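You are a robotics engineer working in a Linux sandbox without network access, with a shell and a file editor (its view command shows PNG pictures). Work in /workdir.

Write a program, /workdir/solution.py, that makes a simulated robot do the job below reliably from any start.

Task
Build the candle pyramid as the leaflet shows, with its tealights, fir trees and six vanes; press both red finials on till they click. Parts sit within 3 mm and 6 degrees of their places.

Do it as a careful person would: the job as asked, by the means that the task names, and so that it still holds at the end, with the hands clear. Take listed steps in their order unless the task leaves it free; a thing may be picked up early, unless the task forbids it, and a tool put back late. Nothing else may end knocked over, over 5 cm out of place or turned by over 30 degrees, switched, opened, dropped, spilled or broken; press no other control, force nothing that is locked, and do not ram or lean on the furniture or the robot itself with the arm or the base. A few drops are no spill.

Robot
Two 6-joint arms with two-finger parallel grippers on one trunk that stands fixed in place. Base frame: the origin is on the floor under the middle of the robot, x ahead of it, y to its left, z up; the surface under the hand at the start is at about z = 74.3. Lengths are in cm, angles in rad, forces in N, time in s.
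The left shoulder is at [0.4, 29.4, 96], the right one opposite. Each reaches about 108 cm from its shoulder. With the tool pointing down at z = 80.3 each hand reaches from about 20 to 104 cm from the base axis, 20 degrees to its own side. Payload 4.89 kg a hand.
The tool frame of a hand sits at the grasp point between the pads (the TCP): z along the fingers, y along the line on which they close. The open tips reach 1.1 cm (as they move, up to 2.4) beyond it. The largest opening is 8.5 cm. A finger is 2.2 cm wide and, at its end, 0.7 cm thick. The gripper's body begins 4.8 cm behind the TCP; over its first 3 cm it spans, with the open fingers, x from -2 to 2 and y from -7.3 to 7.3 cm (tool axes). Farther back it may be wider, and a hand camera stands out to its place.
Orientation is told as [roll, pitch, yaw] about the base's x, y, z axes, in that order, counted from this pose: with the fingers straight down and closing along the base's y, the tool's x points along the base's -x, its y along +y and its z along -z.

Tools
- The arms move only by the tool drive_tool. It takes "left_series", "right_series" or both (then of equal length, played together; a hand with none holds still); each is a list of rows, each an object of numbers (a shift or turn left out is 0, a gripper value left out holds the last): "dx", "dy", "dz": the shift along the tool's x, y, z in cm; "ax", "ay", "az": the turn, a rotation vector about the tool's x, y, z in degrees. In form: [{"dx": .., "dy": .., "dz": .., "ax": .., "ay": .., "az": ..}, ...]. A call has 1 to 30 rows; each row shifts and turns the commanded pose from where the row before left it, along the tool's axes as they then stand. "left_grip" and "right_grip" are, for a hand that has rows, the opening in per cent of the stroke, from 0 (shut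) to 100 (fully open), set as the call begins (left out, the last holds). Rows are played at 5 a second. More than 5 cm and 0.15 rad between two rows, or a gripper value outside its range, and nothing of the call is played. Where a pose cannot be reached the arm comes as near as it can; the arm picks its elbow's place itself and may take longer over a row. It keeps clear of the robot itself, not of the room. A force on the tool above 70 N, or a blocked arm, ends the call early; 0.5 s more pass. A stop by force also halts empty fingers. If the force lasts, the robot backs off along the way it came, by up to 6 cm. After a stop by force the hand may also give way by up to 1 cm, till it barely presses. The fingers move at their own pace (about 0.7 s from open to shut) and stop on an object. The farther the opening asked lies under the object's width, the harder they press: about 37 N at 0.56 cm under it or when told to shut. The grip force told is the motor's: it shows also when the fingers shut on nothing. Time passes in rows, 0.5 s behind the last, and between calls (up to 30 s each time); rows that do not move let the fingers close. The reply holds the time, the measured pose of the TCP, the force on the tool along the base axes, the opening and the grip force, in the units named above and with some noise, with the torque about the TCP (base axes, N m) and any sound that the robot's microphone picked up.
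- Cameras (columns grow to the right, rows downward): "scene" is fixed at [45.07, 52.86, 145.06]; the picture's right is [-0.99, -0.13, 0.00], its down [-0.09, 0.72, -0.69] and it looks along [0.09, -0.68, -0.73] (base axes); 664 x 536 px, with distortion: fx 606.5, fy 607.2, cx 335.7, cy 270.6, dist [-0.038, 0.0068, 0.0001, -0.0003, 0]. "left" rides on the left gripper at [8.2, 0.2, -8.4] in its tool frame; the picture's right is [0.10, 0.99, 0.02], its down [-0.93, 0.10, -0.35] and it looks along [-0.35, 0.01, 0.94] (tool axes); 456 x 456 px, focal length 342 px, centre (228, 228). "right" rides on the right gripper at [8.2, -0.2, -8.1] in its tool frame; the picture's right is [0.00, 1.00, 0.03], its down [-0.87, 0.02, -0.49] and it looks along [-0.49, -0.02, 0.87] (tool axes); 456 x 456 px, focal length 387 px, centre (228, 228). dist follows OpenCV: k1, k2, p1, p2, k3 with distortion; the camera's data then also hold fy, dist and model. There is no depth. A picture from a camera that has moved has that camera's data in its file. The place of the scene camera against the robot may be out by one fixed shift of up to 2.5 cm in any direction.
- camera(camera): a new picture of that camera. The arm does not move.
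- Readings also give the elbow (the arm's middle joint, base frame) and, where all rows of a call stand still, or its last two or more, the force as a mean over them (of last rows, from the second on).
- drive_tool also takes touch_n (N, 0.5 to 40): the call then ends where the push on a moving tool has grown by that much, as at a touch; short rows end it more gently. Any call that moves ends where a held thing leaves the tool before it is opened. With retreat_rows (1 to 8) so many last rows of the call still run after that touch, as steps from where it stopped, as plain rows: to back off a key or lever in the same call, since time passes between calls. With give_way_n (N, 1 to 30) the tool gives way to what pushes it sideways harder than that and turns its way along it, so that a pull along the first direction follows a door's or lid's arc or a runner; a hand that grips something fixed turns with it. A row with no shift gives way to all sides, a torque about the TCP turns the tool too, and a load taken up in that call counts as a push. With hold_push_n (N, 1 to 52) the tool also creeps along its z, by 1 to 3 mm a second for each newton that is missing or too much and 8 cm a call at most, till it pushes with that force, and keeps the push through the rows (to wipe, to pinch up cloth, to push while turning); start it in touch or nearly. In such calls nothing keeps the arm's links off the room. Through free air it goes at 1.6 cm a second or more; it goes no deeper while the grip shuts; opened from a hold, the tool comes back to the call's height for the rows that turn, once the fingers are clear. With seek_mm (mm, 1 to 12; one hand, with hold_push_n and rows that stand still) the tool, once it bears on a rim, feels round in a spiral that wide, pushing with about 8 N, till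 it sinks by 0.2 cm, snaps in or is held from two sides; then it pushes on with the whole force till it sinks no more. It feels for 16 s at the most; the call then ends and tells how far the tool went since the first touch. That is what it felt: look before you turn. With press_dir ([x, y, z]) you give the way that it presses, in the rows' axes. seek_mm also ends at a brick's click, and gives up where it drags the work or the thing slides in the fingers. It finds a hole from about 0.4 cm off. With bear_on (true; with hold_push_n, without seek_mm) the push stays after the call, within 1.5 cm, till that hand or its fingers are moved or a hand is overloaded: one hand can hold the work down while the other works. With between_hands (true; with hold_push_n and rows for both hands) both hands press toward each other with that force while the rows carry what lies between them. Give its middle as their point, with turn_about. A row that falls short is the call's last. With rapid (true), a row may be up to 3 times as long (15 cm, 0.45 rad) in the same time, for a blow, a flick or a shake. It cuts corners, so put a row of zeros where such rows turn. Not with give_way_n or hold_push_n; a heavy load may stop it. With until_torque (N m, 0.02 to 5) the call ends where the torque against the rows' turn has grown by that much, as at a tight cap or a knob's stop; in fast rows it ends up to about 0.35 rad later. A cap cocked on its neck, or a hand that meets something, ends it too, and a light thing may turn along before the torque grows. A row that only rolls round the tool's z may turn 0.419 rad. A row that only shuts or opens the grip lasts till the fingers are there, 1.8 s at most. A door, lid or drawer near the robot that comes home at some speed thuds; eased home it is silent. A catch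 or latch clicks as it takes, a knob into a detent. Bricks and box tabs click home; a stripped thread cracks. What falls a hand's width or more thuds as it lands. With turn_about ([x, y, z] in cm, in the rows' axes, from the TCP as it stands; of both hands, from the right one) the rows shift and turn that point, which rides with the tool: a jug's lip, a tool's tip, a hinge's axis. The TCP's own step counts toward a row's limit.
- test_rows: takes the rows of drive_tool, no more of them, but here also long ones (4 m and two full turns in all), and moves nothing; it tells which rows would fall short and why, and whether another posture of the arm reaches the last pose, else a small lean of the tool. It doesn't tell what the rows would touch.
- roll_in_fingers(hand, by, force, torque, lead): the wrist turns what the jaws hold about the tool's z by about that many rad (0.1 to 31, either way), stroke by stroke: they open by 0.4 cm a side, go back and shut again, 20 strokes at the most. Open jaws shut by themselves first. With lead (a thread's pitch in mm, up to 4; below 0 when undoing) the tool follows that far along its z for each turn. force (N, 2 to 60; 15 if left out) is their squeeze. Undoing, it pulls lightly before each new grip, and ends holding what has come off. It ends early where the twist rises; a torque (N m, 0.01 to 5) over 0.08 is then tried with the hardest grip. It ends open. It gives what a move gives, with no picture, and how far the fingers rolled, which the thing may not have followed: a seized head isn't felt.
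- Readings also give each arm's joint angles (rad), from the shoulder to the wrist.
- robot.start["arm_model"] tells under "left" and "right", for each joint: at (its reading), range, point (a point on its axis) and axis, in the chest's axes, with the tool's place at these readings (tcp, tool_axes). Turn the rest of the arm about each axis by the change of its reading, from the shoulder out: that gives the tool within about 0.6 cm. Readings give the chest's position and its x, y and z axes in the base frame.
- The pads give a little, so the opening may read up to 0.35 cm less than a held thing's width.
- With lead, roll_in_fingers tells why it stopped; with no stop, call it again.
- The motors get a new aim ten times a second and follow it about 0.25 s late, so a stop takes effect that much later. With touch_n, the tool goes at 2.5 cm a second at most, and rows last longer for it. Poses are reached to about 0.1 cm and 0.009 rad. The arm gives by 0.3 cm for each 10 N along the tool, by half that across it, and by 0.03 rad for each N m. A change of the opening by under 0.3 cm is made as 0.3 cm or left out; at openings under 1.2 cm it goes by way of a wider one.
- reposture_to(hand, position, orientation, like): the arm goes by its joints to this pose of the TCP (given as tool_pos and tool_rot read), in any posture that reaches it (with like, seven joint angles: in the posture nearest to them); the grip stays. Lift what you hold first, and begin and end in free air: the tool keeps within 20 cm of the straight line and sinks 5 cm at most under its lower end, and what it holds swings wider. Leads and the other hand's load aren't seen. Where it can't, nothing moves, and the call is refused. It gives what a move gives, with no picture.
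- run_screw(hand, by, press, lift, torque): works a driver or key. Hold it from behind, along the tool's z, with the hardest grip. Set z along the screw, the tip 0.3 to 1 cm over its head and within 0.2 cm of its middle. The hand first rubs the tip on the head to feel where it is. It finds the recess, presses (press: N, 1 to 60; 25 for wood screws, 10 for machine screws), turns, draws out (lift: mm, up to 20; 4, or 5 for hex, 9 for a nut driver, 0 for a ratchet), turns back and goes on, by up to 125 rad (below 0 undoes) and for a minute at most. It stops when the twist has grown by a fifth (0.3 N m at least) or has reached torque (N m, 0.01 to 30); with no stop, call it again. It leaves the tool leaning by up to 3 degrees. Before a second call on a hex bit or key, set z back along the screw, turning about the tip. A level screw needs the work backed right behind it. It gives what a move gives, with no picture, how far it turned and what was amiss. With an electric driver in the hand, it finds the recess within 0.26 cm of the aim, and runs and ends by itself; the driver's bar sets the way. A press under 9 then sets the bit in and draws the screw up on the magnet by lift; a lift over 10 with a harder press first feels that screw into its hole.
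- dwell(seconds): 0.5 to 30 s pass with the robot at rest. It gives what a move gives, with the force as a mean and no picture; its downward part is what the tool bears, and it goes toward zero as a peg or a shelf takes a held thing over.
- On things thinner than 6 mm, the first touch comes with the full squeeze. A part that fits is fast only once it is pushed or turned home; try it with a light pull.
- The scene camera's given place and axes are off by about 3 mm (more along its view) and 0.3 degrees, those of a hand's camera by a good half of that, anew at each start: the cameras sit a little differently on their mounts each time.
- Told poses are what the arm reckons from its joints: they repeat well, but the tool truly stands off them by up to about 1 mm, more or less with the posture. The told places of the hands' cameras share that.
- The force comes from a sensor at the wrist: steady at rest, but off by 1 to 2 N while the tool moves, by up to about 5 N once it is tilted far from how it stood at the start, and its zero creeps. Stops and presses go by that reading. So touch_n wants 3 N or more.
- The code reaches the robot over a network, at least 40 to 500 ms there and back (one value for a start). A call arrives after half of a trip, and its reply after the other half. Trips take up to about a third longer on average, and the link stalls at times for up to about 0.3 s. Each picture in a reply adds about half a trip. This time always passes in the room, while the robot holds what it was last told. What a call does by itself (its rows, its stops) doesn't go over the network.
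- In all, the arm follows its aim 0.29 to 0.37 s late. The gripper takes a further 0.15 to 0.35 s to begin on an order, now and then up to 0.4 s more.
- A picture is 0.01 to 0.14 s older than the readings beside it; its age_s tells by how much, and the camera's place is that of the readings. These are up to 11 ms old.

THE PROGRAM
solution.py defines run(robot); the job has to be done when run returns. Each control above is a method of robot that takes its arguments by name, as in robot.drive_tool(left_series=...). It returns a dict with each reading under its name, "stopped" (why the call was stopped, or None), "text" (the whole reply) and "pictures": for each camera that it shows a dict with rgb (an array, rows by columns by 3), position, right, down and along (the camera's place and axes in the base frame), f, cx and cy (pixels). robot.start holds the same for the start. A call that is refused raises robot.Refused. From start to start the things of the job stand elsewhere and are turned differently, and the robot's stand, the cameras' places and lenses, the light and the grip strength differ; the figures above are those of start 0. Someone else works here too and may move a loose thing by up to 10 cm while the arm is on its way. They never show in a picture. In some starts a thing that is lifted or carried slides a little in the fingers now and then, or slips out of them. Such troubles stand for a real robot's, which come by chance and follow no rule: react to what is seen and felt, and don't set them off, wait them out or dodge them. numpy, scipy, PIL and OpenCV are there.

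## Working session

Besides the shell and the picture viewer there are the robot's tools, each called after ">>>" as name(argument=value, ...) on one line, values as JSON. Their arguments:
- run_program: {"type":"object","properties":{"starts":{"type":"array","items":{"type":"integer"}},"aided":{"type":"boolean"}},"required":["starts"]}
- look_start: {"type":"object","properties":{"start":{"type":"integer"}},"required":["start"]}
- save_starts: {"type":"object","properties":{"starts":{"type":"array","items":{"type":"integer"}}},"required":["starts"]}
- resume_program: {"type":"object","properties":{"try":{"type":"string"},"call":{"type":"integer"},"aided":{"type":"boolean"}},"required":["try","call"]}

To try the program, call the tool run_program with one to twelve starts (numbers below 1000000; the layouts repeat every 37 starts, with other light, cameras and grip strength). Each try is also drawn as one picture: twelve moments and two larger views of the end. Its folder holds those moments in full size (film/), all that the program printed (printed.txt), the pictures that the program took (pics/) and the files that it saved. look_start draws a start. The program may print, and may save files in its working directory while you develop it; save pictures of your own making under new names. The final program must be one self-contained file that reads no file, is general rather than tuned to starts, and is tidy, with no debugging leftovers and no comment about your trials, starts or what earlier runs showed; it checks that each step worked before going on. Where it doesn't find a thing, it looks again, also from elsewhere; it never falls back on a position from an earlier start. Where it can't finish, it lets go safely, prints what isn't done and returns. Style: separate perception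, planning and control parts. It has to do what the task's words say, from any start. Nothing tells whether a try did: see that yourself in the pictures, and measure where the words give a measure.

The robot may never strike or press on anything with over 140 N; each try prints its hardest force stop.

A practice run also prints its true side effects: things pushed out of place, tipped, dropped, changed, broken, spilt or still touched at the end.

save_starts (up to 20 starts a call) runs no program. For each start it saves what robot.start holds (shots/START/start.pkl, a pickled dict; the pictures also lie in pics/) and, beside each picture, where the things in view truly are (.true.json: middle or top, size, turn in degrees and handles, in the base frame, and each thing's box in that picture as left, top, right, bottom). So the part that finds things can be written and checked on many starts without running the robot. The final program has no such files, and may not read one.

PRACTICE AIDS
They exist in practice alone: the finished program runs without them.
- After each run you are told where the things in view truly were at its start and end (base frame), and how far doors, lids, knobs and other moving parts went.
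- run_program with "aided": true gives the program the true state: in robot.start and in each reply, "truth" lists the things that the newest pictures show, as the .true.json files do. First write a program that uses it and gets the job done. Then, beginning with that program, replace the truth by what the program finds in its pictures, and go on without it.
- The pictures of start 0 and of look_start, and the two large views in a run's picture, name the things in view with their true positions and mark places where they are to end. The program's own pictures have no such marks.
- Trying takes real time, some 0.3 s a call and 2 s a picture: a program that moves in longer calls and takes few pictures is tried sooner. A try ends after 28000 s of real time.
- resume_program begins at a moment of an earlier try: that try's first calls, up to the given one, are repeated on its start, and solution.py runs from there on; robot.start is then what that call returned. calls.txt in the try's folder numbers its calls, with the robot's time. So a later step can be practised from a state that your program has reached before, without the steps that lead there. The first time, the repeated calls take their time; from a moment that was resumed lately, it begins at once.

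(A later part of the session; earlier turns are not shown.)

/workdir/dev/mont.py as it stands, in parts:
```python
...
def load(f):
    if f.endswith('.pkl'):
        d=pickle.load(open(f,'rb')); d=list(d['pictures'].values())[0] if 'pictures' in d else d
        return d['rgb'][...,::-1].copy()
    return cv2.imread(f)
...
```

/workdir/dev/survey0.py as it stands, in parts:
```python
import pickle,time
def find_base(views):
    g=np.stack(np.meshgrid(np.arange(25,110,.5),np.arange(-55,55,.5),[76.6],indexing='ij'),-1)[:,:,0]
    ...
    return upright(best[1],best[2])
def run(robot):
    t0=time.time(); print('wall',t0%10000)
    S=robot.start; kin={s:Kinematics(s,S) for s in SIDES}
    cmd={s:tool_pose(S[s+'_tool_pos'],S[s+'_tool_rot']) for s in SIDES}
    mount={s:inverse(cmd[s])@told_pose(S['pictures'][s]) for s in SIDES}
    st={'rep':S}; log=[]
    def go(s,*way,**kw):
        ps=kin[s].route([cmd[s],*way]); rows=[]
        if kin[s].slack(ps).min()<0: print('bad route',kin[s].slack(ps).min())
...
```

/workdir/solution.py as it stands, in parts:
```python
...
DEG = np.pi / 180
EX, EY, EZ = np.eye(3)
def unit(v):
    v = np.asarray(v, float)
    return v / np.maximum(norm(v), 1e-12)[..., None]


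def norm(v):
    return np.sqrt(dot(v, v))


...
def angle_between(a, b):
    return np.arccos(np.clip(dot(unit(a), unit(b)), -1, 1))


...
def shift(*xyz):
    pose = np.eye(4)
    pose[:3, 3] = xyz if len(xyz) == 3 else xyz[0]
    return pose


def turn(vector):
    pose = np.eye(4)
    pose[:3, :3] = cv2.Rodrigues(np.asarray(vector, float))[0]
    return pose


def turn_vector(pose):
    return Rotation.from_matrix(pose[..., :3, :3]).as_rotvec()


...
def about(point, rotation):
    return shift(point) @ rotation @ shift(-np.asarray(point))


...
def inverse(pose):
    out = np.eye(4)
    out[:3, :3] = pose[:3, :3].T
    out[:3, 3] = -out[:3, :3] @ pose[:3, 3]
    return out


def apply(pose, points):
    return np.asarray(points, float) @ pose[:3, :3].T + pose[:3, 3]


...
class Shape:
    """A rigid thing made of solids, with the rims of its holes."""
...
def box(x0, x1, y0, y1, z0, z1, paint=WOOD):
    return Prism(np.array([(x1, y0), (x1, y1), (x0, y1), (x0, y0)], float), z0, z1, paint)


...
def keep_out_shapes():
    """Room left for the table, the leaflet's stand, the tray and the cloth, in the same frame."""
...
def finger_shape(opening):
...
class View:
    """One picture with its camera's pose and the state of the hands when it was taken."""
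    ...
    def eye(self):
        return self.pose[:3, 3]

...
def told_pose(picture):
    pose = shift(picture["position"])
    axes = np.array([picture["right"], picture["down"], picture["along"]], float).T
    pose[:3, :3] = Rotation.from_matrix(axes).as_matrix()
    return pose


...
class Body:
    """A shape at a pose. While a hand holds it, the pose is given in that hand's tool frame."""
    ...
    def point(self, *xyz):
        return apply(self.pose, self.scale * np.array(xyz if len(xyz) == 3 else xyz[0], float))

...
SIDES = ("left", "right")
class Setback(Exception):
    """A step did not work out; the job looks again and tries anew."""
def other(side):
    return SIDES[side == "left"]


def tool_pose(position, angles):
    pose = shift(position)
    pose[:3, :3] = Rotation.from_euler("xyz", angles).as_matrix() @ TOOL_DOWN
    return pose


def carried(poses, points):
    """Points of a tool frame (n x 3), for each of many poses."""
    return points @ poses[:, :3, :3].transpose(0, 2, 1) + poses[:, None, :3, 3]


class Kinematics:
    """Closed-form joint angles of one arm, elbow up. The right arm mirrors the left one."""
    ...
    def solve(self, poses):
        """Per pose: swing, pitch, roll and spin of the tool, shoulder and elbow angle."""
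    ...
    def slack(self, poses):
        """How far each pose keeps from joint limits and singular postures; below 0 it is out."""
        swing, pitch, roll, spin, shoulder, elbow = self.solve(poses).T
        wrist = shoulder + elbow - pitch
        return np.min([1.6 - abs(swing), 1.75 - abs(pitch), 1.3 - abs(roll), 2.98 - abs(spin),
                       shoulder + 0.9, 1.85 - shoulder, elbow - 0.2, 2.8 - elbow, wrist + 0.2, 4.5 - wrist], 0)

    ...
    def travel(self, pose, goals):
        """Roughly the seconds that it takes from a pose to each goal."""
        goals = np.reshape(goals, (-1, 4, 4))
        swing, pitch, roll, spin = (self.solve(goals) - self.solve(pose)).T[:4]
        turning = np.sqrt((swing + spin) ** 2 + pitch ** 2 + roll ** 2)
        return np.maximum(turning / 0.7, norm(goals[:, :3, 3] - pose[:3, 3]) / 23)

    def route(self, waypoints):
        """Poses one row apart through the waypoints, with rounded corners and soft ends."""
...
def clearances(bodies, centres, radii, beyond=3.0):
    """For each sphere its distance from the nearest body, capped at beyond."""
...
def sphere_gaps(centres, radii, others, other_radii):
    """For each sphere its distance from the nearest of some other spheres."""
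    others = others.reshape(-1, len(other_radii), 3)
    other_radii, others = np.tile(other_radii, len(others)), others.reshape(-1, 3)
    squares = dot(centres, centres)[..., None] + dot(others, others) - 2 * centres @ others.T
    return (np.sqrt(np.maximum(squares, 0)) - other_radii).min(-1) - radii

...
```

>>> run_program(starts=[0,17,24])

```text
start 0: the program ran to its end; ended at 58 s after 33 calls; force stops 1, the hardest at 97 N; side effects: none; picture: runs/005_start0/film.png
truly, at the start (base frame, cm): red tealight middle [46.3, -0.4, 76.0], turned 83.0 degrees; red tealight middle [45.8, -12.3, 76.0], turned -39.0 degrees; red tealight middle [32.9, -15.3, 75.8], turned -91.0 degrees; red tealight middle [43.6, -20.0, 76.0], turned -131.0 degrees; turntable with spindle middle [65.3, 2.6, 85.5], turned -99.0 degrees; green fir tree middle [54.0, -1.9, 78.3], turned -176.0 degrees; green fir tree middle [47.4, 5.4, 78.3], turned -21.0 degrees; green fir tree middle [62.7, 13.1, 78.3], turned -169.0 degrees; turned post middle [66.7, 11.3, 83.2], turned -129.0 degrees; turned post middle [67.6, 17.1, 83.2], turned -99.0 degrees; brown crossbar middle [38.4, -12.5, 76.6], turned 90.0 degrees; slotted vane hub middle [59.5, -38.1, 77.2], turned -99.0 degrees; wooden vane middle [32.8, -32.7, 75.4], turned -46.0 degrees; wooden vane middle [39.9, -56.3, 75.9], turned 168.0 degrees; wooden vane middle [34.7, -46.8, 76.6], turned 83.0 degrees; wooden vane middle [42.1, -36.4, 76.1], turned -74.0 degrees
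truly, at the end (base frame, cm): red tealight middle [46.3, -0.4, 76.0], turned 83.0 degrees; red tealight middle [45.8, -12.3, 76.0], turned -39.0 degrees; red tealight middle [32.9, -15.3, 75.8], turned -91.0 degrees; red tealight middle [43.6, -20.0, 76.0], turned -131.0 degrees; turntable with spindle middle [65.3, 2.6, 85.5], turned -99.0 degrees; green fir tree middle [54.0, -1.9, 78.3], turned -176.0 degrees; green fir tree middle [47.4, 5.4, 78.3], turned -21.0 degrees; green fir tree middle [62.7, 13.1, 78.3], turned -169.0 degrees; turned post middle [66.7, 11.3, 83.2], turned -129.0 degrees; turned post middle [67.6, 17.1, 83.2], turned -99.0 degrees; brown crossbar middle [38.4, -12.5, 76.6], turned 90.0 degrees; slotted vane hub middle [59.5, -38.1, 77.2], turned -99.0 degrees; wooden vane middle [32.8, -32.7, 75.4], turned -46.0 degrees; wooden vane middle [42.1, -36.4, 76.1], turned -74.0 degrees; wooden vane middle [50.7, -35.4, 76.5], turned 39.0 degrees; wooden vane middle [50.8, -52.9, 76.3], turned -20.0 degrees
wall 7408.686128616333
left rest 2.8 None [ 0.01 -0.01  0.02] [ 0.03  0.01 -0.  ] [-0.03 -0.05  0.01] [-0.001  0.002  0.001]
right rest 5.4 None [-0.01  0.04  0.05] [-0.03  0.04  0.03] [-0.03 -0.05  0.02] [-0.     0.002  0.   ]
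left end0 8.4 None [ 0.03 -0.03 -0.  ] [ 0.02 -0.04 -0.03] [ 0.03  0.07 -0.03] [ 0.001 -0.002  0.   ]
left end1 10.8 None [-0.04  0.03 -0.02] [-0.04  0.04 -0.01] [-0.13  0.09  0.04] [0.    0.    0.001]
left mid 13.6 None [-0.01  0.01  0.01] [-0.    0.01 -0.01] [ 0.03 -0.27  0.04] [ 0.001 -0.002 -0.001]
left cal0 17.2 None [-0.05  0.02  0.  ] [-0.    0.02 -0.05] [ 0.35 -0.19  0.22] [-0.001  0.001  0.001]
left cal1 20.7 None [-0.01  0.04  0.04] [-0.02  0.04  0.  ] [ 0.18 -0.09  0.22] [-0.001  0.001  0.001]
left cal2 24.5 None [ 0.01 -0.01  0.01] [ 0.02 -0.03 -0.04] [-0.08 -0.11  0.15] [ 0.001 -0.001 -0.001]
right end0 29.9 None [ 0.01 -0.02  0.03] [ 0.04 -0.01 -0.02] [-0.01  0.08 -0.08] [0.001 0.001 0.   ]
fall 56
bad route -1.9085967250936675
right end1 37.2 None [15.03  0.06 13.42] [15.06  0.07 13.33] [-67.42 -32.14  99.59] [ 0.002 -0.     0.   ]
bad route -1.891754270715024
right mid 42.0 None [-10.61 -35.14 -14.13] [-10.58 -35.09 -14.13] [ 12.62  34.68 -94.44] [ 0.002 -0.001 -0.   ]
right cal0 45.6 None [-25.04 -32.79 -15.12] [-25.02 -32.77 -15.14] [ 12.34  34.72 -94.57] [ 0.001 -0.001 -0.001]
right cal1 49.8 stopped in row 13 (right hand): the force on the tool passed its limit at 97 N (the readings are from after the stop); the commanded pose is now the measured one [-17.83 -42.51 -13.31] [-17.87 -42.48 -13.24] [ 17.18  35.72 -81.45] [0.    0.001 0.001]
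right cal2 53.6 None [-19.09 -54.74 -19.  ] [-19.09 -54.76 -19.08] [ 17.14  36.27 -80.98] [ 0.002 -0.    -0.001]
wall 7448.8439383506775 0.69846741

start 17: the program ran to its end; ended at 51 s after 31 calls; force stops 0; side effects: none; picture: runs/005_start17/film.png
truly, at the start (base frame, cm): red tealight middle [68.8, 12.9, 75.8], turned -43.0 degrees; red tealight middle [71.0, -1.8, 75.8], turned -26.0 degrees; red tealight middle [70.6, -7.5, 75.8], turned -19.0 degrees; red tealight middle [72.5, -12.0, 75.8], turned -82.0 degrees; turntable with spindle middle [86.0, 17.6, 84.8], turned -84.0 degrees; green fir tree middle [75.8, 16.0, 78.0], turned -13.0 degrees; green fir tree middle [75.1, 19.3, 78.1], turned -84.0 degrees; green fir tree middle [81.5, 37.8, 77.2], turned -122.0 degrees; turned post middle [85.2, 25.9, 82.6], turned -131.0 degrees; turned post middle [84.6, 31.4, 82.6], turned -84.0 degrees; brown crossbar middle [65.7, -6.1, 76.4], turned 100.0 degrees; slotted vane hub middle [90.9, -21.1, 77.0], turned -84.0 degrees; wooden vane middle [67.7, -26.8, 76.1], turned 110.0 degrees; wooden vane middle [61.6, -26.3, 75.2], turned 65.0 degrees; wooden vane middle [75.5, -23.1, 76.7], turned -84.0 degrees; wooden vane middle [76.7, -45.4, 75.2], turned 158.0 degrees
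truly, at the end (base frame, cm): red tealight middle [68.8, 12.9, 75.8], turned -43.0 degrees; red tealight middle [71.0, -1.8, 75.8], turned -26.0 degrees; red tealight middle [70.6, -7.5, 75.8], turned -19.0 degrees; red tealight middle [72.5, -12.0, 75.8], turned -82.0 degrees; turntable with spindle middle [86.0, 17.6, 84.8], turned -84.0 degrees; green fir tree middle [75.8, 16.0, 78.0], turned -13.0 degrees; green fir tree middle [75.1, 19.3, 78.1], turned -84.0 degrees; green fir tree middle [81.5, 37.8, 77.2], turned -122.0 degrees; turned post middle [85.2, 25.9, 82.6], turned -131.0 degrees; turned post middle [84.6, 31.4, 82.6], turned -84.0 degrees; brown crossbar middle [65.7, -6.1, 76.4], turned 100.0 degrees; slotted vane hub middle [90.9, -21.1, 77.0], turned -84.0 degrees; wooden vane middle [67.7, -26.8, 76.1], turned 110.0 degrees; wooden vane middle [61.6, -26.3, 75.2], turned 65.0 degrees; wooden vane middle [75.5, -23.1, 76.7], turned -84.0 degrees; wooden vane middle [76.7, -45.4, 75.2], turned 158.0 degrees
wall 7409.101232290268
left rest 2.4 None [-0.03  0.    0.06] [-0.04 -0.02  0.06] [-0.05 -0.05 -0.08] [ 0.    -0.001  0.   ]
right rest 5.0 None [0.   0.01 0.04] [ 0.   -0.02  0.03] [ 0.02 -0.02  0.01] [ 0.     0.001 -0.002]
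left end0 8.1 None [ 0.03 -0.05 -0.05] [-0.   -0.02 -0.04] [-0.14 -0.23 -0.18] [ 0.001 -0.002  0.   ]
left end1 10.5 None [-0.01 -0.   -0.06] [-0.   -0.02 -0.07] [ 0.17 -0.07  0.15] [-0.001 -0.001  0.002]
left mid 13.4 None [ 0.05 -0.1  -0.07] [ 0.07 -0.09 -0.07] [-0.18 -0.14 -0.12] [-0.    -0.001  0.   ]
left cal0 17.0 None [ 0.01  0.   -0.06] [ 0.01  0.01 -0.05] [-0.05 -0.04  0.04] [ 0.001  0.001 -0.001]
left cal1 20.6 None [ 0.07 -0.05 -0.04] [ 0.07 -0.03 -0.06] [ 0.12  0.04 -0.2 ] [ 0.001 -0.002  0.001]
left cal2 24.4 None [ 0.07 -0.   -0.05] [ 0.04 -0.01 -0.06] [-0.04 -0.19 -0.04] [ 0.004 -0.005  0.001]
fall 8
right end0 31.0 None [-0.    0.02 -0.03] [ 0.   -0.03 -0.03] [0.08 0.03 0.12] [-0.001  0.001  0.   ]
right end1 33.2 None [ 0.03 -0.03  0.05] [ 0.03 -0.04  0.05] [ 0.03 -0.04 -0.22] [ 0.    -0.    -0.001]
right mid 36.0 None [-0.04  0.02  0.04] [-0.04 -0.02  0.01] [-0.05 -0.01  0.04] [-0.001 -0.001 -0.   ]
right cal0 39.6 None [ 0.03 -0.04  0.04] [0.07 0.   0.04] [-0.02  0.37 -0.12] [-0.001  0.001 -0.002]
right cal1 43.2 None [ 0.04 -0.    0.04] [ 0.05 -0.03  0.05] [-0.18 -0.13 -0.05] [ 0.001  0.    -0.   ]
right cal2 47.0 None [-0.05 -0.07  0.07] [-0.08 -0.07  0.06] [0.08 0.06 0.11] [-0.001  0.003  0.   ]
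wall 7444.522597789764 0.64425157

start 24: the program ran to its end; ended at 45 s after 31 calls; force stops 4, the hardest at 117 N; side effects: py post1 on the floor; py board is still touched; py board was pushed out of place; picture: runs/005_start24/film.png
truly, at the start (base frame, cm): red tealight middle [37.8, 38.2, 74.9], turned -10.0 degrees; red tealight middle [42.8, 13.6, 74.9], turned 178.0 degrees; red tealight middle [34.1, 9.7, 74.9], turned -162.0 degrees; turntable with spindle middle [55.3, 36.1, 84.1], turned -76.0 degrees; green fir tree middle [36.9, 25.2, 77.1], turned 166.0 degrees; green fir tree middle [48.4, 36.6, 75.1], turned 137.0 degrees; green fir tree middle [44.6, 46.2, 77.1], turned 93.0 degrees; turned post middle [53.2, 44.4, 81.8], turned -76.0 degrees; turned post middle [51.4, 52.4, 81.7], turned -115.0 degrees; brown crossbar middle [38.9, 8.8, 75.4], turned 104.0 degrees; slotted vane hub middle [71.8, -7.9, 76.0], turned 10.0 degrees; wooden vane middle [46.7, -21.9, 75.1], turned 103.0 degrees; wooden vane middle [50.6, -6.6, 75.7], turned -76.0 degrees; wooden vane middle [53.4, -18.1, 75.7], turned -76.0 degrees; wooden vane middle [57.8, -4.8, 75.7], turned -76.0 degrees; wooden vane middle [61.4, -19.0, 75.1], turned -111.0 degrees
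truly, at the end (base frame, cm): red tealight middle [58.1, 46.4, 74.9], turned -13.0 degrees; red tealight middle [61.9, 23.5, 74.9], turned 172.0 degrees; red tealight middle [35.9, 10.8, 74.0], turned -159.0 degrees; red tealight middle [64.7, 9.2, 74.9], turned -96.0 degrees; turntable with spindle middle [78.1, 45.4, 84.1], turned -97.0 degrees; green fir tree middle [54.4, 32.1, 75.1], turned -119.0 degrees; green fir tree middle [61.2, 59.8, 75.1], turned -70.0 degrees; turned post middle [76.9, 53.8, 81.8], turned -81.0 degrees; turned post middle [87.2, 88.4, 0.1], turned -111.0 degrees; brown crossbar middle [58.0, 19.2, 75.4], turned 100.0 degrees; slotted vane hub middle [89.1, -0.9, 76.0], turned 5.0 degrees; wooden vane middle [56.7, -3.0, 74.4], turned 5.0 degrees; wooden vane middle [63.1, -11.4, 75.1], turned 110.0 degrees; wooden vane middle [69.9, -8.2, 75.7], turned -83.0 degrees; wooden vane middle [78.9, -10.4, 75.1], turned -115.0 degrees; red finial middle [27.5, 39.3, 74.1], turned 150.0 degrees
wall 7408.665350675583
left rest 2.2 None [-0.02  0.02 -0.02] [-0.01  0.04 -0.04] [0.04 0.22 0.13] [-0.002  0.001 -0.   ]
right rest 5.3 None [0.04 0.04 0.03] [0.02 0.04 0.01] [ 0.05 -0.03  0.01] [-0.     0.001  0.   ]
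left end0 7.6 None [-0.03 -0.   -0.04] [-0.    0.03 -0.05] [-0.19 -0.05  0.01] [-0.002  0.    -0.001]
fall 56
bad route -0.7747988689063305
left end1 10.5 None [16.13  2.74 14.52] [16.15  2.75 14.53] [30.77 58.07 33.38] [-0.002  0.    -0.   ]
bad route -0.7166321296326426
left mid 14.2 stopped in row 15 (left hand): the force on the tool passed its limit at 88 N (the readings are from after the stop); the commanded pose is now the measured one [  8.88  24.63 -25.29] [  8.9   24.65 -25.28] [56.8  62.76 14.35] [-0.001  0.     0.002]
left cal0 17.7 None [  2.37  29.48 -21.08] [  2.39  29.47 -21.08] [57.45 63.38 13.86] [ 0.    -0.001  0.   ]
left cal1 20.0 stopped in row 8 (left hand): the force on the tool passed its limit at 117 N (the readings are from after the stop); the commanded pose is now the measured one [ -6.5   43.12 -11.86] [ -6.44  43.09 -11.8 ] [ 30.51  89.04 -18.9 ] [-0.001  0.003 -0.002]
left cal2 21.9 stopped in row 6 (left hand): the force on the tool passed its limit at 87 N (the readings are from after the stop); the commanded pose is now the measured one [ -6.77  41.33 -27.1 ] [ -6.89  41.37 -27.02] [ -7.52  71.65 -94.31] [ 0.001 -0.     0.   ]
right end0 26.0 None [0.09 0.07 0.01] [0.03 0.11 0.04] [ 0.18 -0.   -0.04] [0.    0.001 0.   ]
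right end1 28.3 None [0.03 0.08 0.07] [0.01 0.11 0.04] [ 0.02 -0.1  -0.03] [-0.001 -0.001 -0.001]
right mid 31.0 None [-0.02  0.09 -0.03] [-0.04  0.08 -0.02] [ 0.17 -0.09 -0.08] [ 0.     0.001 -0.   ]
right cal0 34.5 None [0.04 0.1  0.07] [0.04 0.05 0.02] [ 0.24 -0.12 -0.17] [-0.001 -0.001  0.   ]
right cal1 38.0 None [-0.   -0.03  0.04] [-0.04 -0.01  0.02] [0.11 0.08 0.24] [-0.    -0.001 -0.   ]
right cal2 41.7 None [-0.01  0.05  0.07] [ 0.02  0.08 -0.01] [ 0.01  0.05 -0.19] [-0.002  0.001  0.   ]
wall 7520.631499290466 0.68575764
```

```bash
cd /workdir
cat > src/55_routes.py <<'E'

class Hand:
    """What is known of one arm: its readings, its camera's mount and the part that it holds."""

    def __init__(self, side, start):
        self.side, self.kinematics, self.load = side, Kinematics(side, start), None
        self.read(start)
        self.told_mount = inverse(self.pose) @ told_pose(start["pictures"][side])
        self.correction = np.eye(4)
        self.rest = tool_pose(self.kinematics.root + [36, -4 * self.kinematics.mirror[1], 15], np.zeros(3))

    def read(self, reply):
        self.pose = tool_pose(reply[f"{self.side}_tool_pos"], reply[f"{self.side}_tool_rot"])
        self.opening = float(np.clip(reply[f"{self.side}_gripper_width"], 0, 8.5))
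        self.force = np.array(reply[f"{self.side}_contact_force"], float)

    @property
    def mount(self):
        return self.told_mount @ self.correction

    def fingers(self, pose=None, opening=None):
        return Body(finger_shape(round(self.opening if opening is None else opening, 1)),
                    self.pose if pose is None else pose)

    def spheres(self, poses=None, opening=None):
        """Spheres that fill the arm and what it holds."""
        poses = np.reshape(self.pose if poses is None else poses, (-1, 4, 4))
        centres, radii = self.kinematics.spheres(poses, self.opening if opening is None else opening)
        if self.load is None:
            return centres, radii
        skin = self.load.shape.skin[:, :3]
        points = self.load.point(skin[::len(skin) // 70 + 1])
        return np.hstack([centres, carried(poses, points)]), np.r_[radii, np.zeros(len(points))]


def cheapest(costs, acceptable, limit=400):
    """The index of the cheapest finite cost that passes the test, or None."""
    order = np.argsort(costs)[:limit]
    return next((k for k in order if np.isfinite(costs[k]) and acceptable(k)), None)


def detours(hand, goal):
    """Waypoint lists from the hand's pose to the goal, the lowest first."""
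    start = hand.pose
    yield [start, goal]

    def raised(pose, height, style):
        rise = max(height - pose[2, 3], 0)
        homeward = unit((hand.rest - pose)[:3, 3] * [1, 1, 0])
        return shift(rise * EZ + (0 * EZ, -7 * pose[:3, 2], (3 + 0.3 * rise) * homeward)[style]) @ pose

    heights = min(start[2, 3], goal[2, 3]) + np.array([4, 9, 15, 22, 30, 38])
    for via_rest in (False, True):
        for height in heights[heights < hand.rest[2, 3] + 16]:
            for first, last in ((0, 0), (1, 1), (0, 1), (1, 0), (2, 2), (0, 2), (2, 0)):
                middle = [shift(0, 0, height - hand.rest[2, 3]) @ hand.rest] if via_rest else []
                yield [start, raised(start, height, first), *middle, raised(goal, height, last), goal]


def free_routes(hand, goal, obstacles, crowd=None, opening=None):
    """Routes to the goal that keep clear of the obstacles and of the crowd (spheres)."""
    least_slack = min(hand.kinematics.slack(hand.pose)[0] - 0.02, 0)
    for waypoints in detours(hand, goal):
        poses = hand.kinematics.route(waypoints)
        if hand.kinematics.slack(poses).min() < least_slack:
            continue
        centres, radii = hand.spheres(np.vstack([hand.pose[None], poses]), opening)
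        between = np.arange(3 * len(poses) + 1)[:, None, None] / 3
        row = np.minimum(between.astype(int), len(poses) - 1)
        centres = centres[row.ravel()] + (between - row) * np.diff(centres, axis=0)[row.ravel()]
        gaps = clearances(obstacles, centres, radii)
        if crowd is not None:
            gaps = np.minimum(gaps, sphere_gaps(centres, radii, *crowd) - 1)
        from_ends = [gaps[k] - 0.15 + 0.15 * np.maximum(norm(centres - centres[k]) - 2, 0) for k in (0, -1)]
        if (gaps >= np.minimum(np.minimum(*from_ends), 1.8)).all():
            yield poses


def vantage(hand, target, distance, penalty, obstacles, crowd=None, sees=None):
    """A free tool pose that aims the hand's camera at the target.

    penalty(directions, angles) rates the directions from the target to the camera and the
    wrist's angles, in seconds; sees(eye) may reject a place whose view is blocked.
    """
    kinematics = hand.kinematics
    swing = kinematics.solve(tool_pose(target, np.zeros(3)))[0, 0]
    grid = np.array(list(itertools.product(range(-80, 41, 10), range(-45, 46, 15), range(-150, 151, 30),
                                           (1.0, 1.2, 1.5))))
    angles, stretch = grid[:, :3] * DEG, grid[:, 3]
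    poses = kinematics.poses(np.c_[np.zeros((len(grid), 3)), np.full(len(grid), swing), angles])
    cameras = poses @ hand.mount
    directions = -unit(cameras[:, :3, 2] - 0.12 * cameras[:, :3, 1])
    eyes = target + directions * distance * stretch[:, None]
    poses[:, :3, 3] = eyes - cameras[:, :3, 3]
    costs = penalty(directions, angles) + kinematics.travel(hand.pose, poses) + 8 * (stretch - 1)
    costs[kinematics.slack(poses) < 0.12] = np.inf

    def acceptable(k):
        centres, radii = hand.spheres(poses[k])
        return ((crowd is None or sphere_gaps(centres, radii, *crowd).min() > 4)
                and (sees is None or sees(eyes[k])) and clearances(obstacles, centres, radii).min() > 2.5)

    best = cheapest(costs, acceptable, 1200)
    return None if best is None else poses[best]

E
cat > src/70_control.py <<'E'

# ============================================================================ control


def rows_through(start, poses):
    rows = []
    for before, after in zip([start, *poses], poses):
        step = inverse(before) @ after
        values = [*step[:3, 3], *turn_vector(step) / DEG]
        rows.append({key: round(float(v), 4) for key, v in zip(("dx", "dy", "dz", "ax", "ay", "az"), values)})
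    return rows


def straight(start, goal, step):
    """Poses on the straight way to the goal, at most step apart."""
    rotation, run = turn_vector(goal @ inverse(start)), (goal - start)[:3, 3]
    count = int(np.ceil(max(norm(run) / step, norm(rotation) / 0.12, 1)))
    return [shift(run * k) @ about(start[:3, 3], turn(rotation * k)) @ start
            for k in np.arange(1, count + 1) / count]


class Rig:
    """Moves the arms and takes the pictures."""

    def __init__(self, robot, scene):
        self.robot, self.scene = robot, scene
        self.hands = {side: Hand(side, robot.start) for side in SIDES}
        self.reply = robot.start

    def partner(self, hand):
        return self.hands[other(hand.side)]

    def drive(self, hand, poses, opening=None, **options):
        """Plays the poses as rows; returns why the robot stopped early, or None."""
        rows = rows_through(hand.pose, poses)
        if opening is not None:
            options[f"{hand.side}_grip"] = float(np.clip(100 * opening / 8.5, 0, 100))
        for first in range(0, len(rows), 30):
            self.reply = self.robot.drive_tool(**{f"{hand.side}_series": rows[first:first + 30]}, **options)
            for each in self.hands.values():
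                each.read(self.reply)
            if self.reply["stopped"]:
                break
        return self.reply["stopped"]

    def go(self, hand, goal, opening=None):
        """Travels through free air to the goal; the other arm makes way if it has to."""
        partner, obstacles = self.partner(hand), self.scene.obstacles()
        widest = max(hand.opening, opening or 0)
        poses = next(free_routes(hand, goal, obstacles, partner.spheres(), widest), None)
        if poses is None:
            raise Setback(f"no free way for the {hand.side} arm")
        stopped = self.drive(hand, poses, opening)
        if stopped or norm((hand.pose - goal)[:3, 3]) > 1.5:
            raise Setback(f"the {hand.side} arm did not arrive: {stopped}")

    def view(self, camera, picture=None):
        picture = picture or self.robot.camera(camera=camera)["pictures"][camera]
        pose = told_pose(picture)
        if camera in self.hands:
            hand = self.hands[camera]
            hand.pose = pose @ inverse(hand.told_mount)
            pose = pose @ hand.correction
        return View(picture, pose, camera, {side: hand.pose for side, hand in self.hands.items()},
                    [hand.fingers() for hand in self.hands.values()])

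E
python3 - <<'E'
s=open('/workdir/dev/survey0.py').read()
s=s[:s.index('def run(robot)')]+'''
class Sc:
    def obstacles(s): return s.b
def run(robot):
    S=robot.start; sc=Sc(); rig=Rig(robot,sc); log=[]; out=open('log.txt','w'); print('wall',int(time.time()%10000))
    def snap(s,tag):
        pic=robot.camera(camera=s)['pictures'][s]; v=rig.view(s,pic)
        log.append((s,tag,pic,v.tools,{k:h.opening for k,h in rig.hands.items()}))
    base=find_base([View(p,told_pose(p),c) for c,p in S['pictures'].items()])
    sc.b=[Body(s,base) for s in keep_out_shapes()+[Shape([box(-48,-10,-28,16,-3,20)],spacing=5),Shape([box(-48,50,-28,16,-3,5)],spacing=5)]]
    for h in rig.hands.values(): rig.drive(h,straight(h.pose,shift(0,0,111-h.pose[2,3])@h.pose,3))
    rig.go(rig.hands['right'],rig.hands['right'].rest)
    for s,h in rig.hands.items():
        m=h.kinematics.mirror[1]
        for tag,(x,y),d,dr,spin in (('end0',(30,-7),46,(0,-.1,1),0),('end1',(30,-8),44,(-.6,-.5,1),0),('mid',(8,-12),42,(0,-.15,1),0),('cal0',(0,-3),38,(-.45,0,1),-90),('cal1',(0,0),25,(0,-1,1),0),('cal2',(0,-3),36,(.2,.1,1),90)):
            w=base[:3,:3]@unit(np.array(dr)*[-m,1,1])
            P=vantage(h,apply(base,[-m*x,y,0]),d,lambda D,A:20*angle_between(D,w)+(3 if spin else .5)*abs(A[:,2]+spin*DEG),sc.b,rig.partner(h).spheres())
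            try: rig.go(h,P,2.0 if tag=='cal2' else 8.5)
            except Setback as e: print(tag,e); continue
            print(s,tag,rig.reply['time_s'],(h.kinematics.solve(P)/DEG).round(),file=out)
            snap(s,tag)
        rig.go(h,h.rest,8.5); snap(s,'rest')
    snap('scene','rest')
    pickle.dump(dict(start=S,log=log,base=base),open('survey.pkl','wb'))
    h=rig.hands['left']; rng=np.random.default_rng(int(S['left_tool_pos'][0]*100))
    print(robot.test_rows(left_series=[dict(dx=1.)]),robot.test_rows(left_series=[dict(dx=-40.)]*3),robot.test_rows(left_series=[dict(dy=-4.)]*19),file=out)
    rig.go(h,tool_pose(base[:3,3]+[-3,0,28],[0,0,0]))
    T=[]
    def mv(g,step=.5,**k):
        rig.drive(h,straight(h.pose,g,step),**k); T.append(np.r_[(h.pose-g)[:3,3]*10,turn_vector(h.pose@inverse(g))/DEG,rig.reply['time_s']])
    g=h.pose.copy()
    for j in range(2):
        g=shift(0,0,-2)@g; mv(g)
        g=shift(*rng.normal(0,.08,2),0)@g
        for k in range(3): mv(g)
        for k in range(3): g=shift(0,0,-.4)@g; mv(g,.2,touch_n=4)
    print(np.round(T,2),file=out)
    for w in (3,2.5,0,2):
        rig.drive(h,[h.pose],w); print(w,h.opening,rig.reply['time_s'],file=out)
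    out.close()
'''
open('/workdir/dev/survey0.py','w').write(s.replace("import pickle,time","import pickle,time\nnp.set_printoptions(suppress=True)"))
E
cat > dev/fake.py <<'E'
"""kinematic stand-in robot for dry runs"""
import pickle,numpy as np
class Fake:
    class Refused(Exception): pass
    def __init__(s,S,start):
        s.S=S; s.start=start; s.t=0; s.P={d:S.tool_pose(start[d+'_tool_pos'],start[d+'_tool_rot']) for d in S.SIDES}; s.w={d:8.5 for d in S.SIDES}
        s.M={d:S.inverse(s.P[d])@S.told_pose(start['pictures'][d]) for d in S.SIDES}
    def drive_tool(s,**k):
        S=s.S; r={'stopped':None,'text':''}
        for d in S.SIDES:
            for row in k.get(d+'_series',[]):
                t=[row.get(a,0) for a in ('dx','dy','dz')]; a=np.radians([row.get(a,0) for a in ('ax','ay','az')])
                assert np.linalg.norm(t)<=5 and np.linalg.norm(a)<=.15,(t,a)
                s.P[d]=s.P[d]@S.shift(t)@S.turn(a); s.t+=.2
            if d+'_grip' in k: s.w[d]=k[d+'_grip']*.085
            r.update({d+'_tool_pos':s.P[d][:3,3],d+'_tool_rot':S.Rotation.from_matrix(s.P[d][:3,:3]@S.TOOL_DOWN).as_euler('xyz'),d+'_gripper_width':s.w[d],d+'_contact_force':[0,0,0]})
        s.t+=.7; r['time_s']=s.t; return r
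    def test_rows(s,**k): return {'text':''}
    def camera(s,camera):
        p=dict(s.start['pictures'][camera])
        if camera in s.P: C=s.P[camera]@s.M[camera]; p.update(position=C[:3,3],right=C[:3,0],down=C[:3,1],along=C[:3,2])
        return {'pictures':{camera:p}}
E
cat src/{00,10,20,30,50,55,70}*.py dev/survey0.py > solution.py; mkdir -p tmp; cd tmp; time OMP_NUM_THREADS=1 python3 -c "
import sys,os; sys.path[:0]=['..','../dev']
import solution as s,pickle,fake
for i in range(37):
    if i in (15,31): continue
    f=fake.Fake(s,pickle.load(open(f'../shots/{i}/start.pkl','rb'))); s.run(f); print(i,round(f.t),end=' ')
" | grep -v ^wall | sed 's/wall.*//' | tr '\n' ' '; head -12 log.txt
```

```text
0 68  1 70  2 67  3 69  4 68  5 71  6 64  7 68  8 67  9 69  10 66  11 69  12 69  13 66  14 67  16 66  left end0 6.8000000000000025 [[ -8.  12.  14. -23.  35.  47.]]
left end1 8.900000000000002 [[-30.  26.  38.   8.  42.  53.]]
left mid 10.999999999999996 [[-26.  12.  14. -23.  45.  35.]]
left cal0 15.89999999999998 [[-27. -10.   1. 125.  49.  39.]]
left cal1 19.39999999999997 [[-29. -18.  18.  38.  48.  68.]]
left cal2 23.699999999999957 [[-26.  -9.  16. -85.  47.  46.]]
right end0 30.499999999999936 [[ 11.   2. -15.  52.  31.  54.]]
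right end1 32.79999999999993 [[-17. -14.  21.  50.  15.  93.]]
right mid 35.499999999999964 [[-16.  10.  -0.   1.  45.  33.]]
right cal0 39.80000000000002 [[-30.  -7.  17. 131.  51.  35.]]
right cal1 43.30000000000006 [[-19. -30.   0.  30.  39.  86.]]
right cal2 47.600000000000115 [[-17.   0.  -0. -92.  51.  33.]]Traceback (most recent call last):
  File "<string>", line 6, in <module>
    f=fake.Fake(s,pickle.load(open(f'../shots/{i}/start.pkl','rb'))); s.run(f); print(i,round(f.t),end=' ')
                                                                      ~~~~~^^^
  File "/workdir/tmp/../solution.py", line 1010, in run
    rig.go(h,tool_pose(base[:3,3]+[-3,0,28],[0,0,0]))
    ~~~~~~^^^^^^^^^^^^^^^^^^^^^^^^^^^^^^^^^^^^^^^^^^^
  File "/workdir/tmp/../solution.py", line 953, in go
    raise Setback(f"no free way for the {hand.side} arm")
solution.Setback: no free way for the left arm

real	0m5.634s
user	0m5.189s
sys	0m0.245s
```

```bash
cd /workdir && ls -la . src dev && wc -l src/* dev/*.py
```

```text
.:
total 104
drwxr-xr-x 11 agent agent  4096 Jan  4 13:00 .
drwxr-xr-x 22 root  root   4096 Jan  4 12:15 ..
drwxr-xr-x  3 agent agent  4096 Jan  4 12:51 data
drwxr-xr-x  2 agent agent  4096 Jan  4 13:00 dev
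-rw-r--r--  1 agent agent   721 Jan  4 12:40 lst.py
drwxr-xr-x  2 agent agent  4096 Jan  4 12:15 pics
drwxr-xr-x  7 agent agent  4096 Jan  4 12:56 runs
drwxr-xr-x 37 agent agent  4096 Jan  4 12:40 shots
-rw-r--r--  1 agent agent 46323 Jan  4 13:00 solution.py
drwxr-xr-x  2 agent agent  4096 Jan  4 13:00 src
drwxr-xr-x  3 agent agent  4096 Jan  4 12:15 start0
drwxr-xr-x  2 agent agent  4096 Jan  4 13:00 tmp
drwxr-xr-x  2 agent agent  4096 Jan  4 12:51 v

dev:
total 80
drwxr-xr-x  2 agent agent  4096 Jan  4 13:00 .
drwxr-xr-x 11 agent agent  4096 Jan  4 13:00 ..
-rw-r--r--  1 agent agent  1116 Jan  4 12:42 camstat.py
-rw-r--r--  1 agent agent  4066 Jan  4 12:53 core0.py
-rw-r--r--  1 agent agent  1331 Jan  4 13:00 fake.py
-rw-r--r--  1 agent agent  2668 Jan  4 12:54 fit2.py
-rw-r--r--  1 agent agent   550 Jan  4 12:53 fitbase.py
-rw-r--r--  1 agent agent 23117 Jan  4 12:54 lay.pkl
-rw-r--r--  1 agent agent  3481 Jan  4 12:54 lay.py
-rw-r--r--  1 agent agent  2428 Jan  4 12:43 lib0.py
-rw-r--r--  1 agent agent   710 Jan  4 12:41 mont.py
-rw-r--r--  1 agent agent   224 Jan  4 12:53 mount36.npy
-rw-r--r--  1 agent agent  1389 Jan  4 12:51 rect.py
-rw-r--r--  1 agent agent  2981 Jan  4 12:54 shapes0.py
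-rw-r--r--  1 agent agent  3330 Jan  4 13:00 survey0.py

src:
total 64
drwxr-xr-x  2 agent agent  4096 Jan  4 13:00 .
drwxr-xr-x 11 agent agent  4096 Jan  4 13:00 ..
-rw-r--r--  1 agent agent   482 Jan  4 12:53 00_head.py
-rw-r--r--  1 agent agent 13045 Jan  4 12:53 10_geometry.py
-rw-r--r--  1 agent agent  7512 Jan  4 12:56 20_models.py
-rw-r--r--  1 agent agent  6871 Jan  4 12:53 30_fit.py
-rw-r--r--  1 agent agent  6943 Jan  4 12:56 50_kinematics.py
-rw-r--r--  1 agent agent  5245 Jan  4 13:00 55_routes.py
-rw-r--r--  1 agent agent  2895 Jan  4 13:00 70_control.py
   14 src/00_head.py
  347 src/10_geometry.py
  147 src/20_models.py
  157 src/30_fit.py
  131 src/50_kinematics.py
  105 src/55_routes.py
   66 src/70_control.py
   17 dev/camstat.py
   63 dev/core0.py
   22 dev/fake.py
   35 dev/fit2.py
    7 dev/fitbase.py
   47 dev/lay.py
   48 dev/lib0.py
   14 dev/mont.py
   22 dev/rect.py
   27 dev/shapes0.py
   56 dev/survey0.py
 1325 total
```

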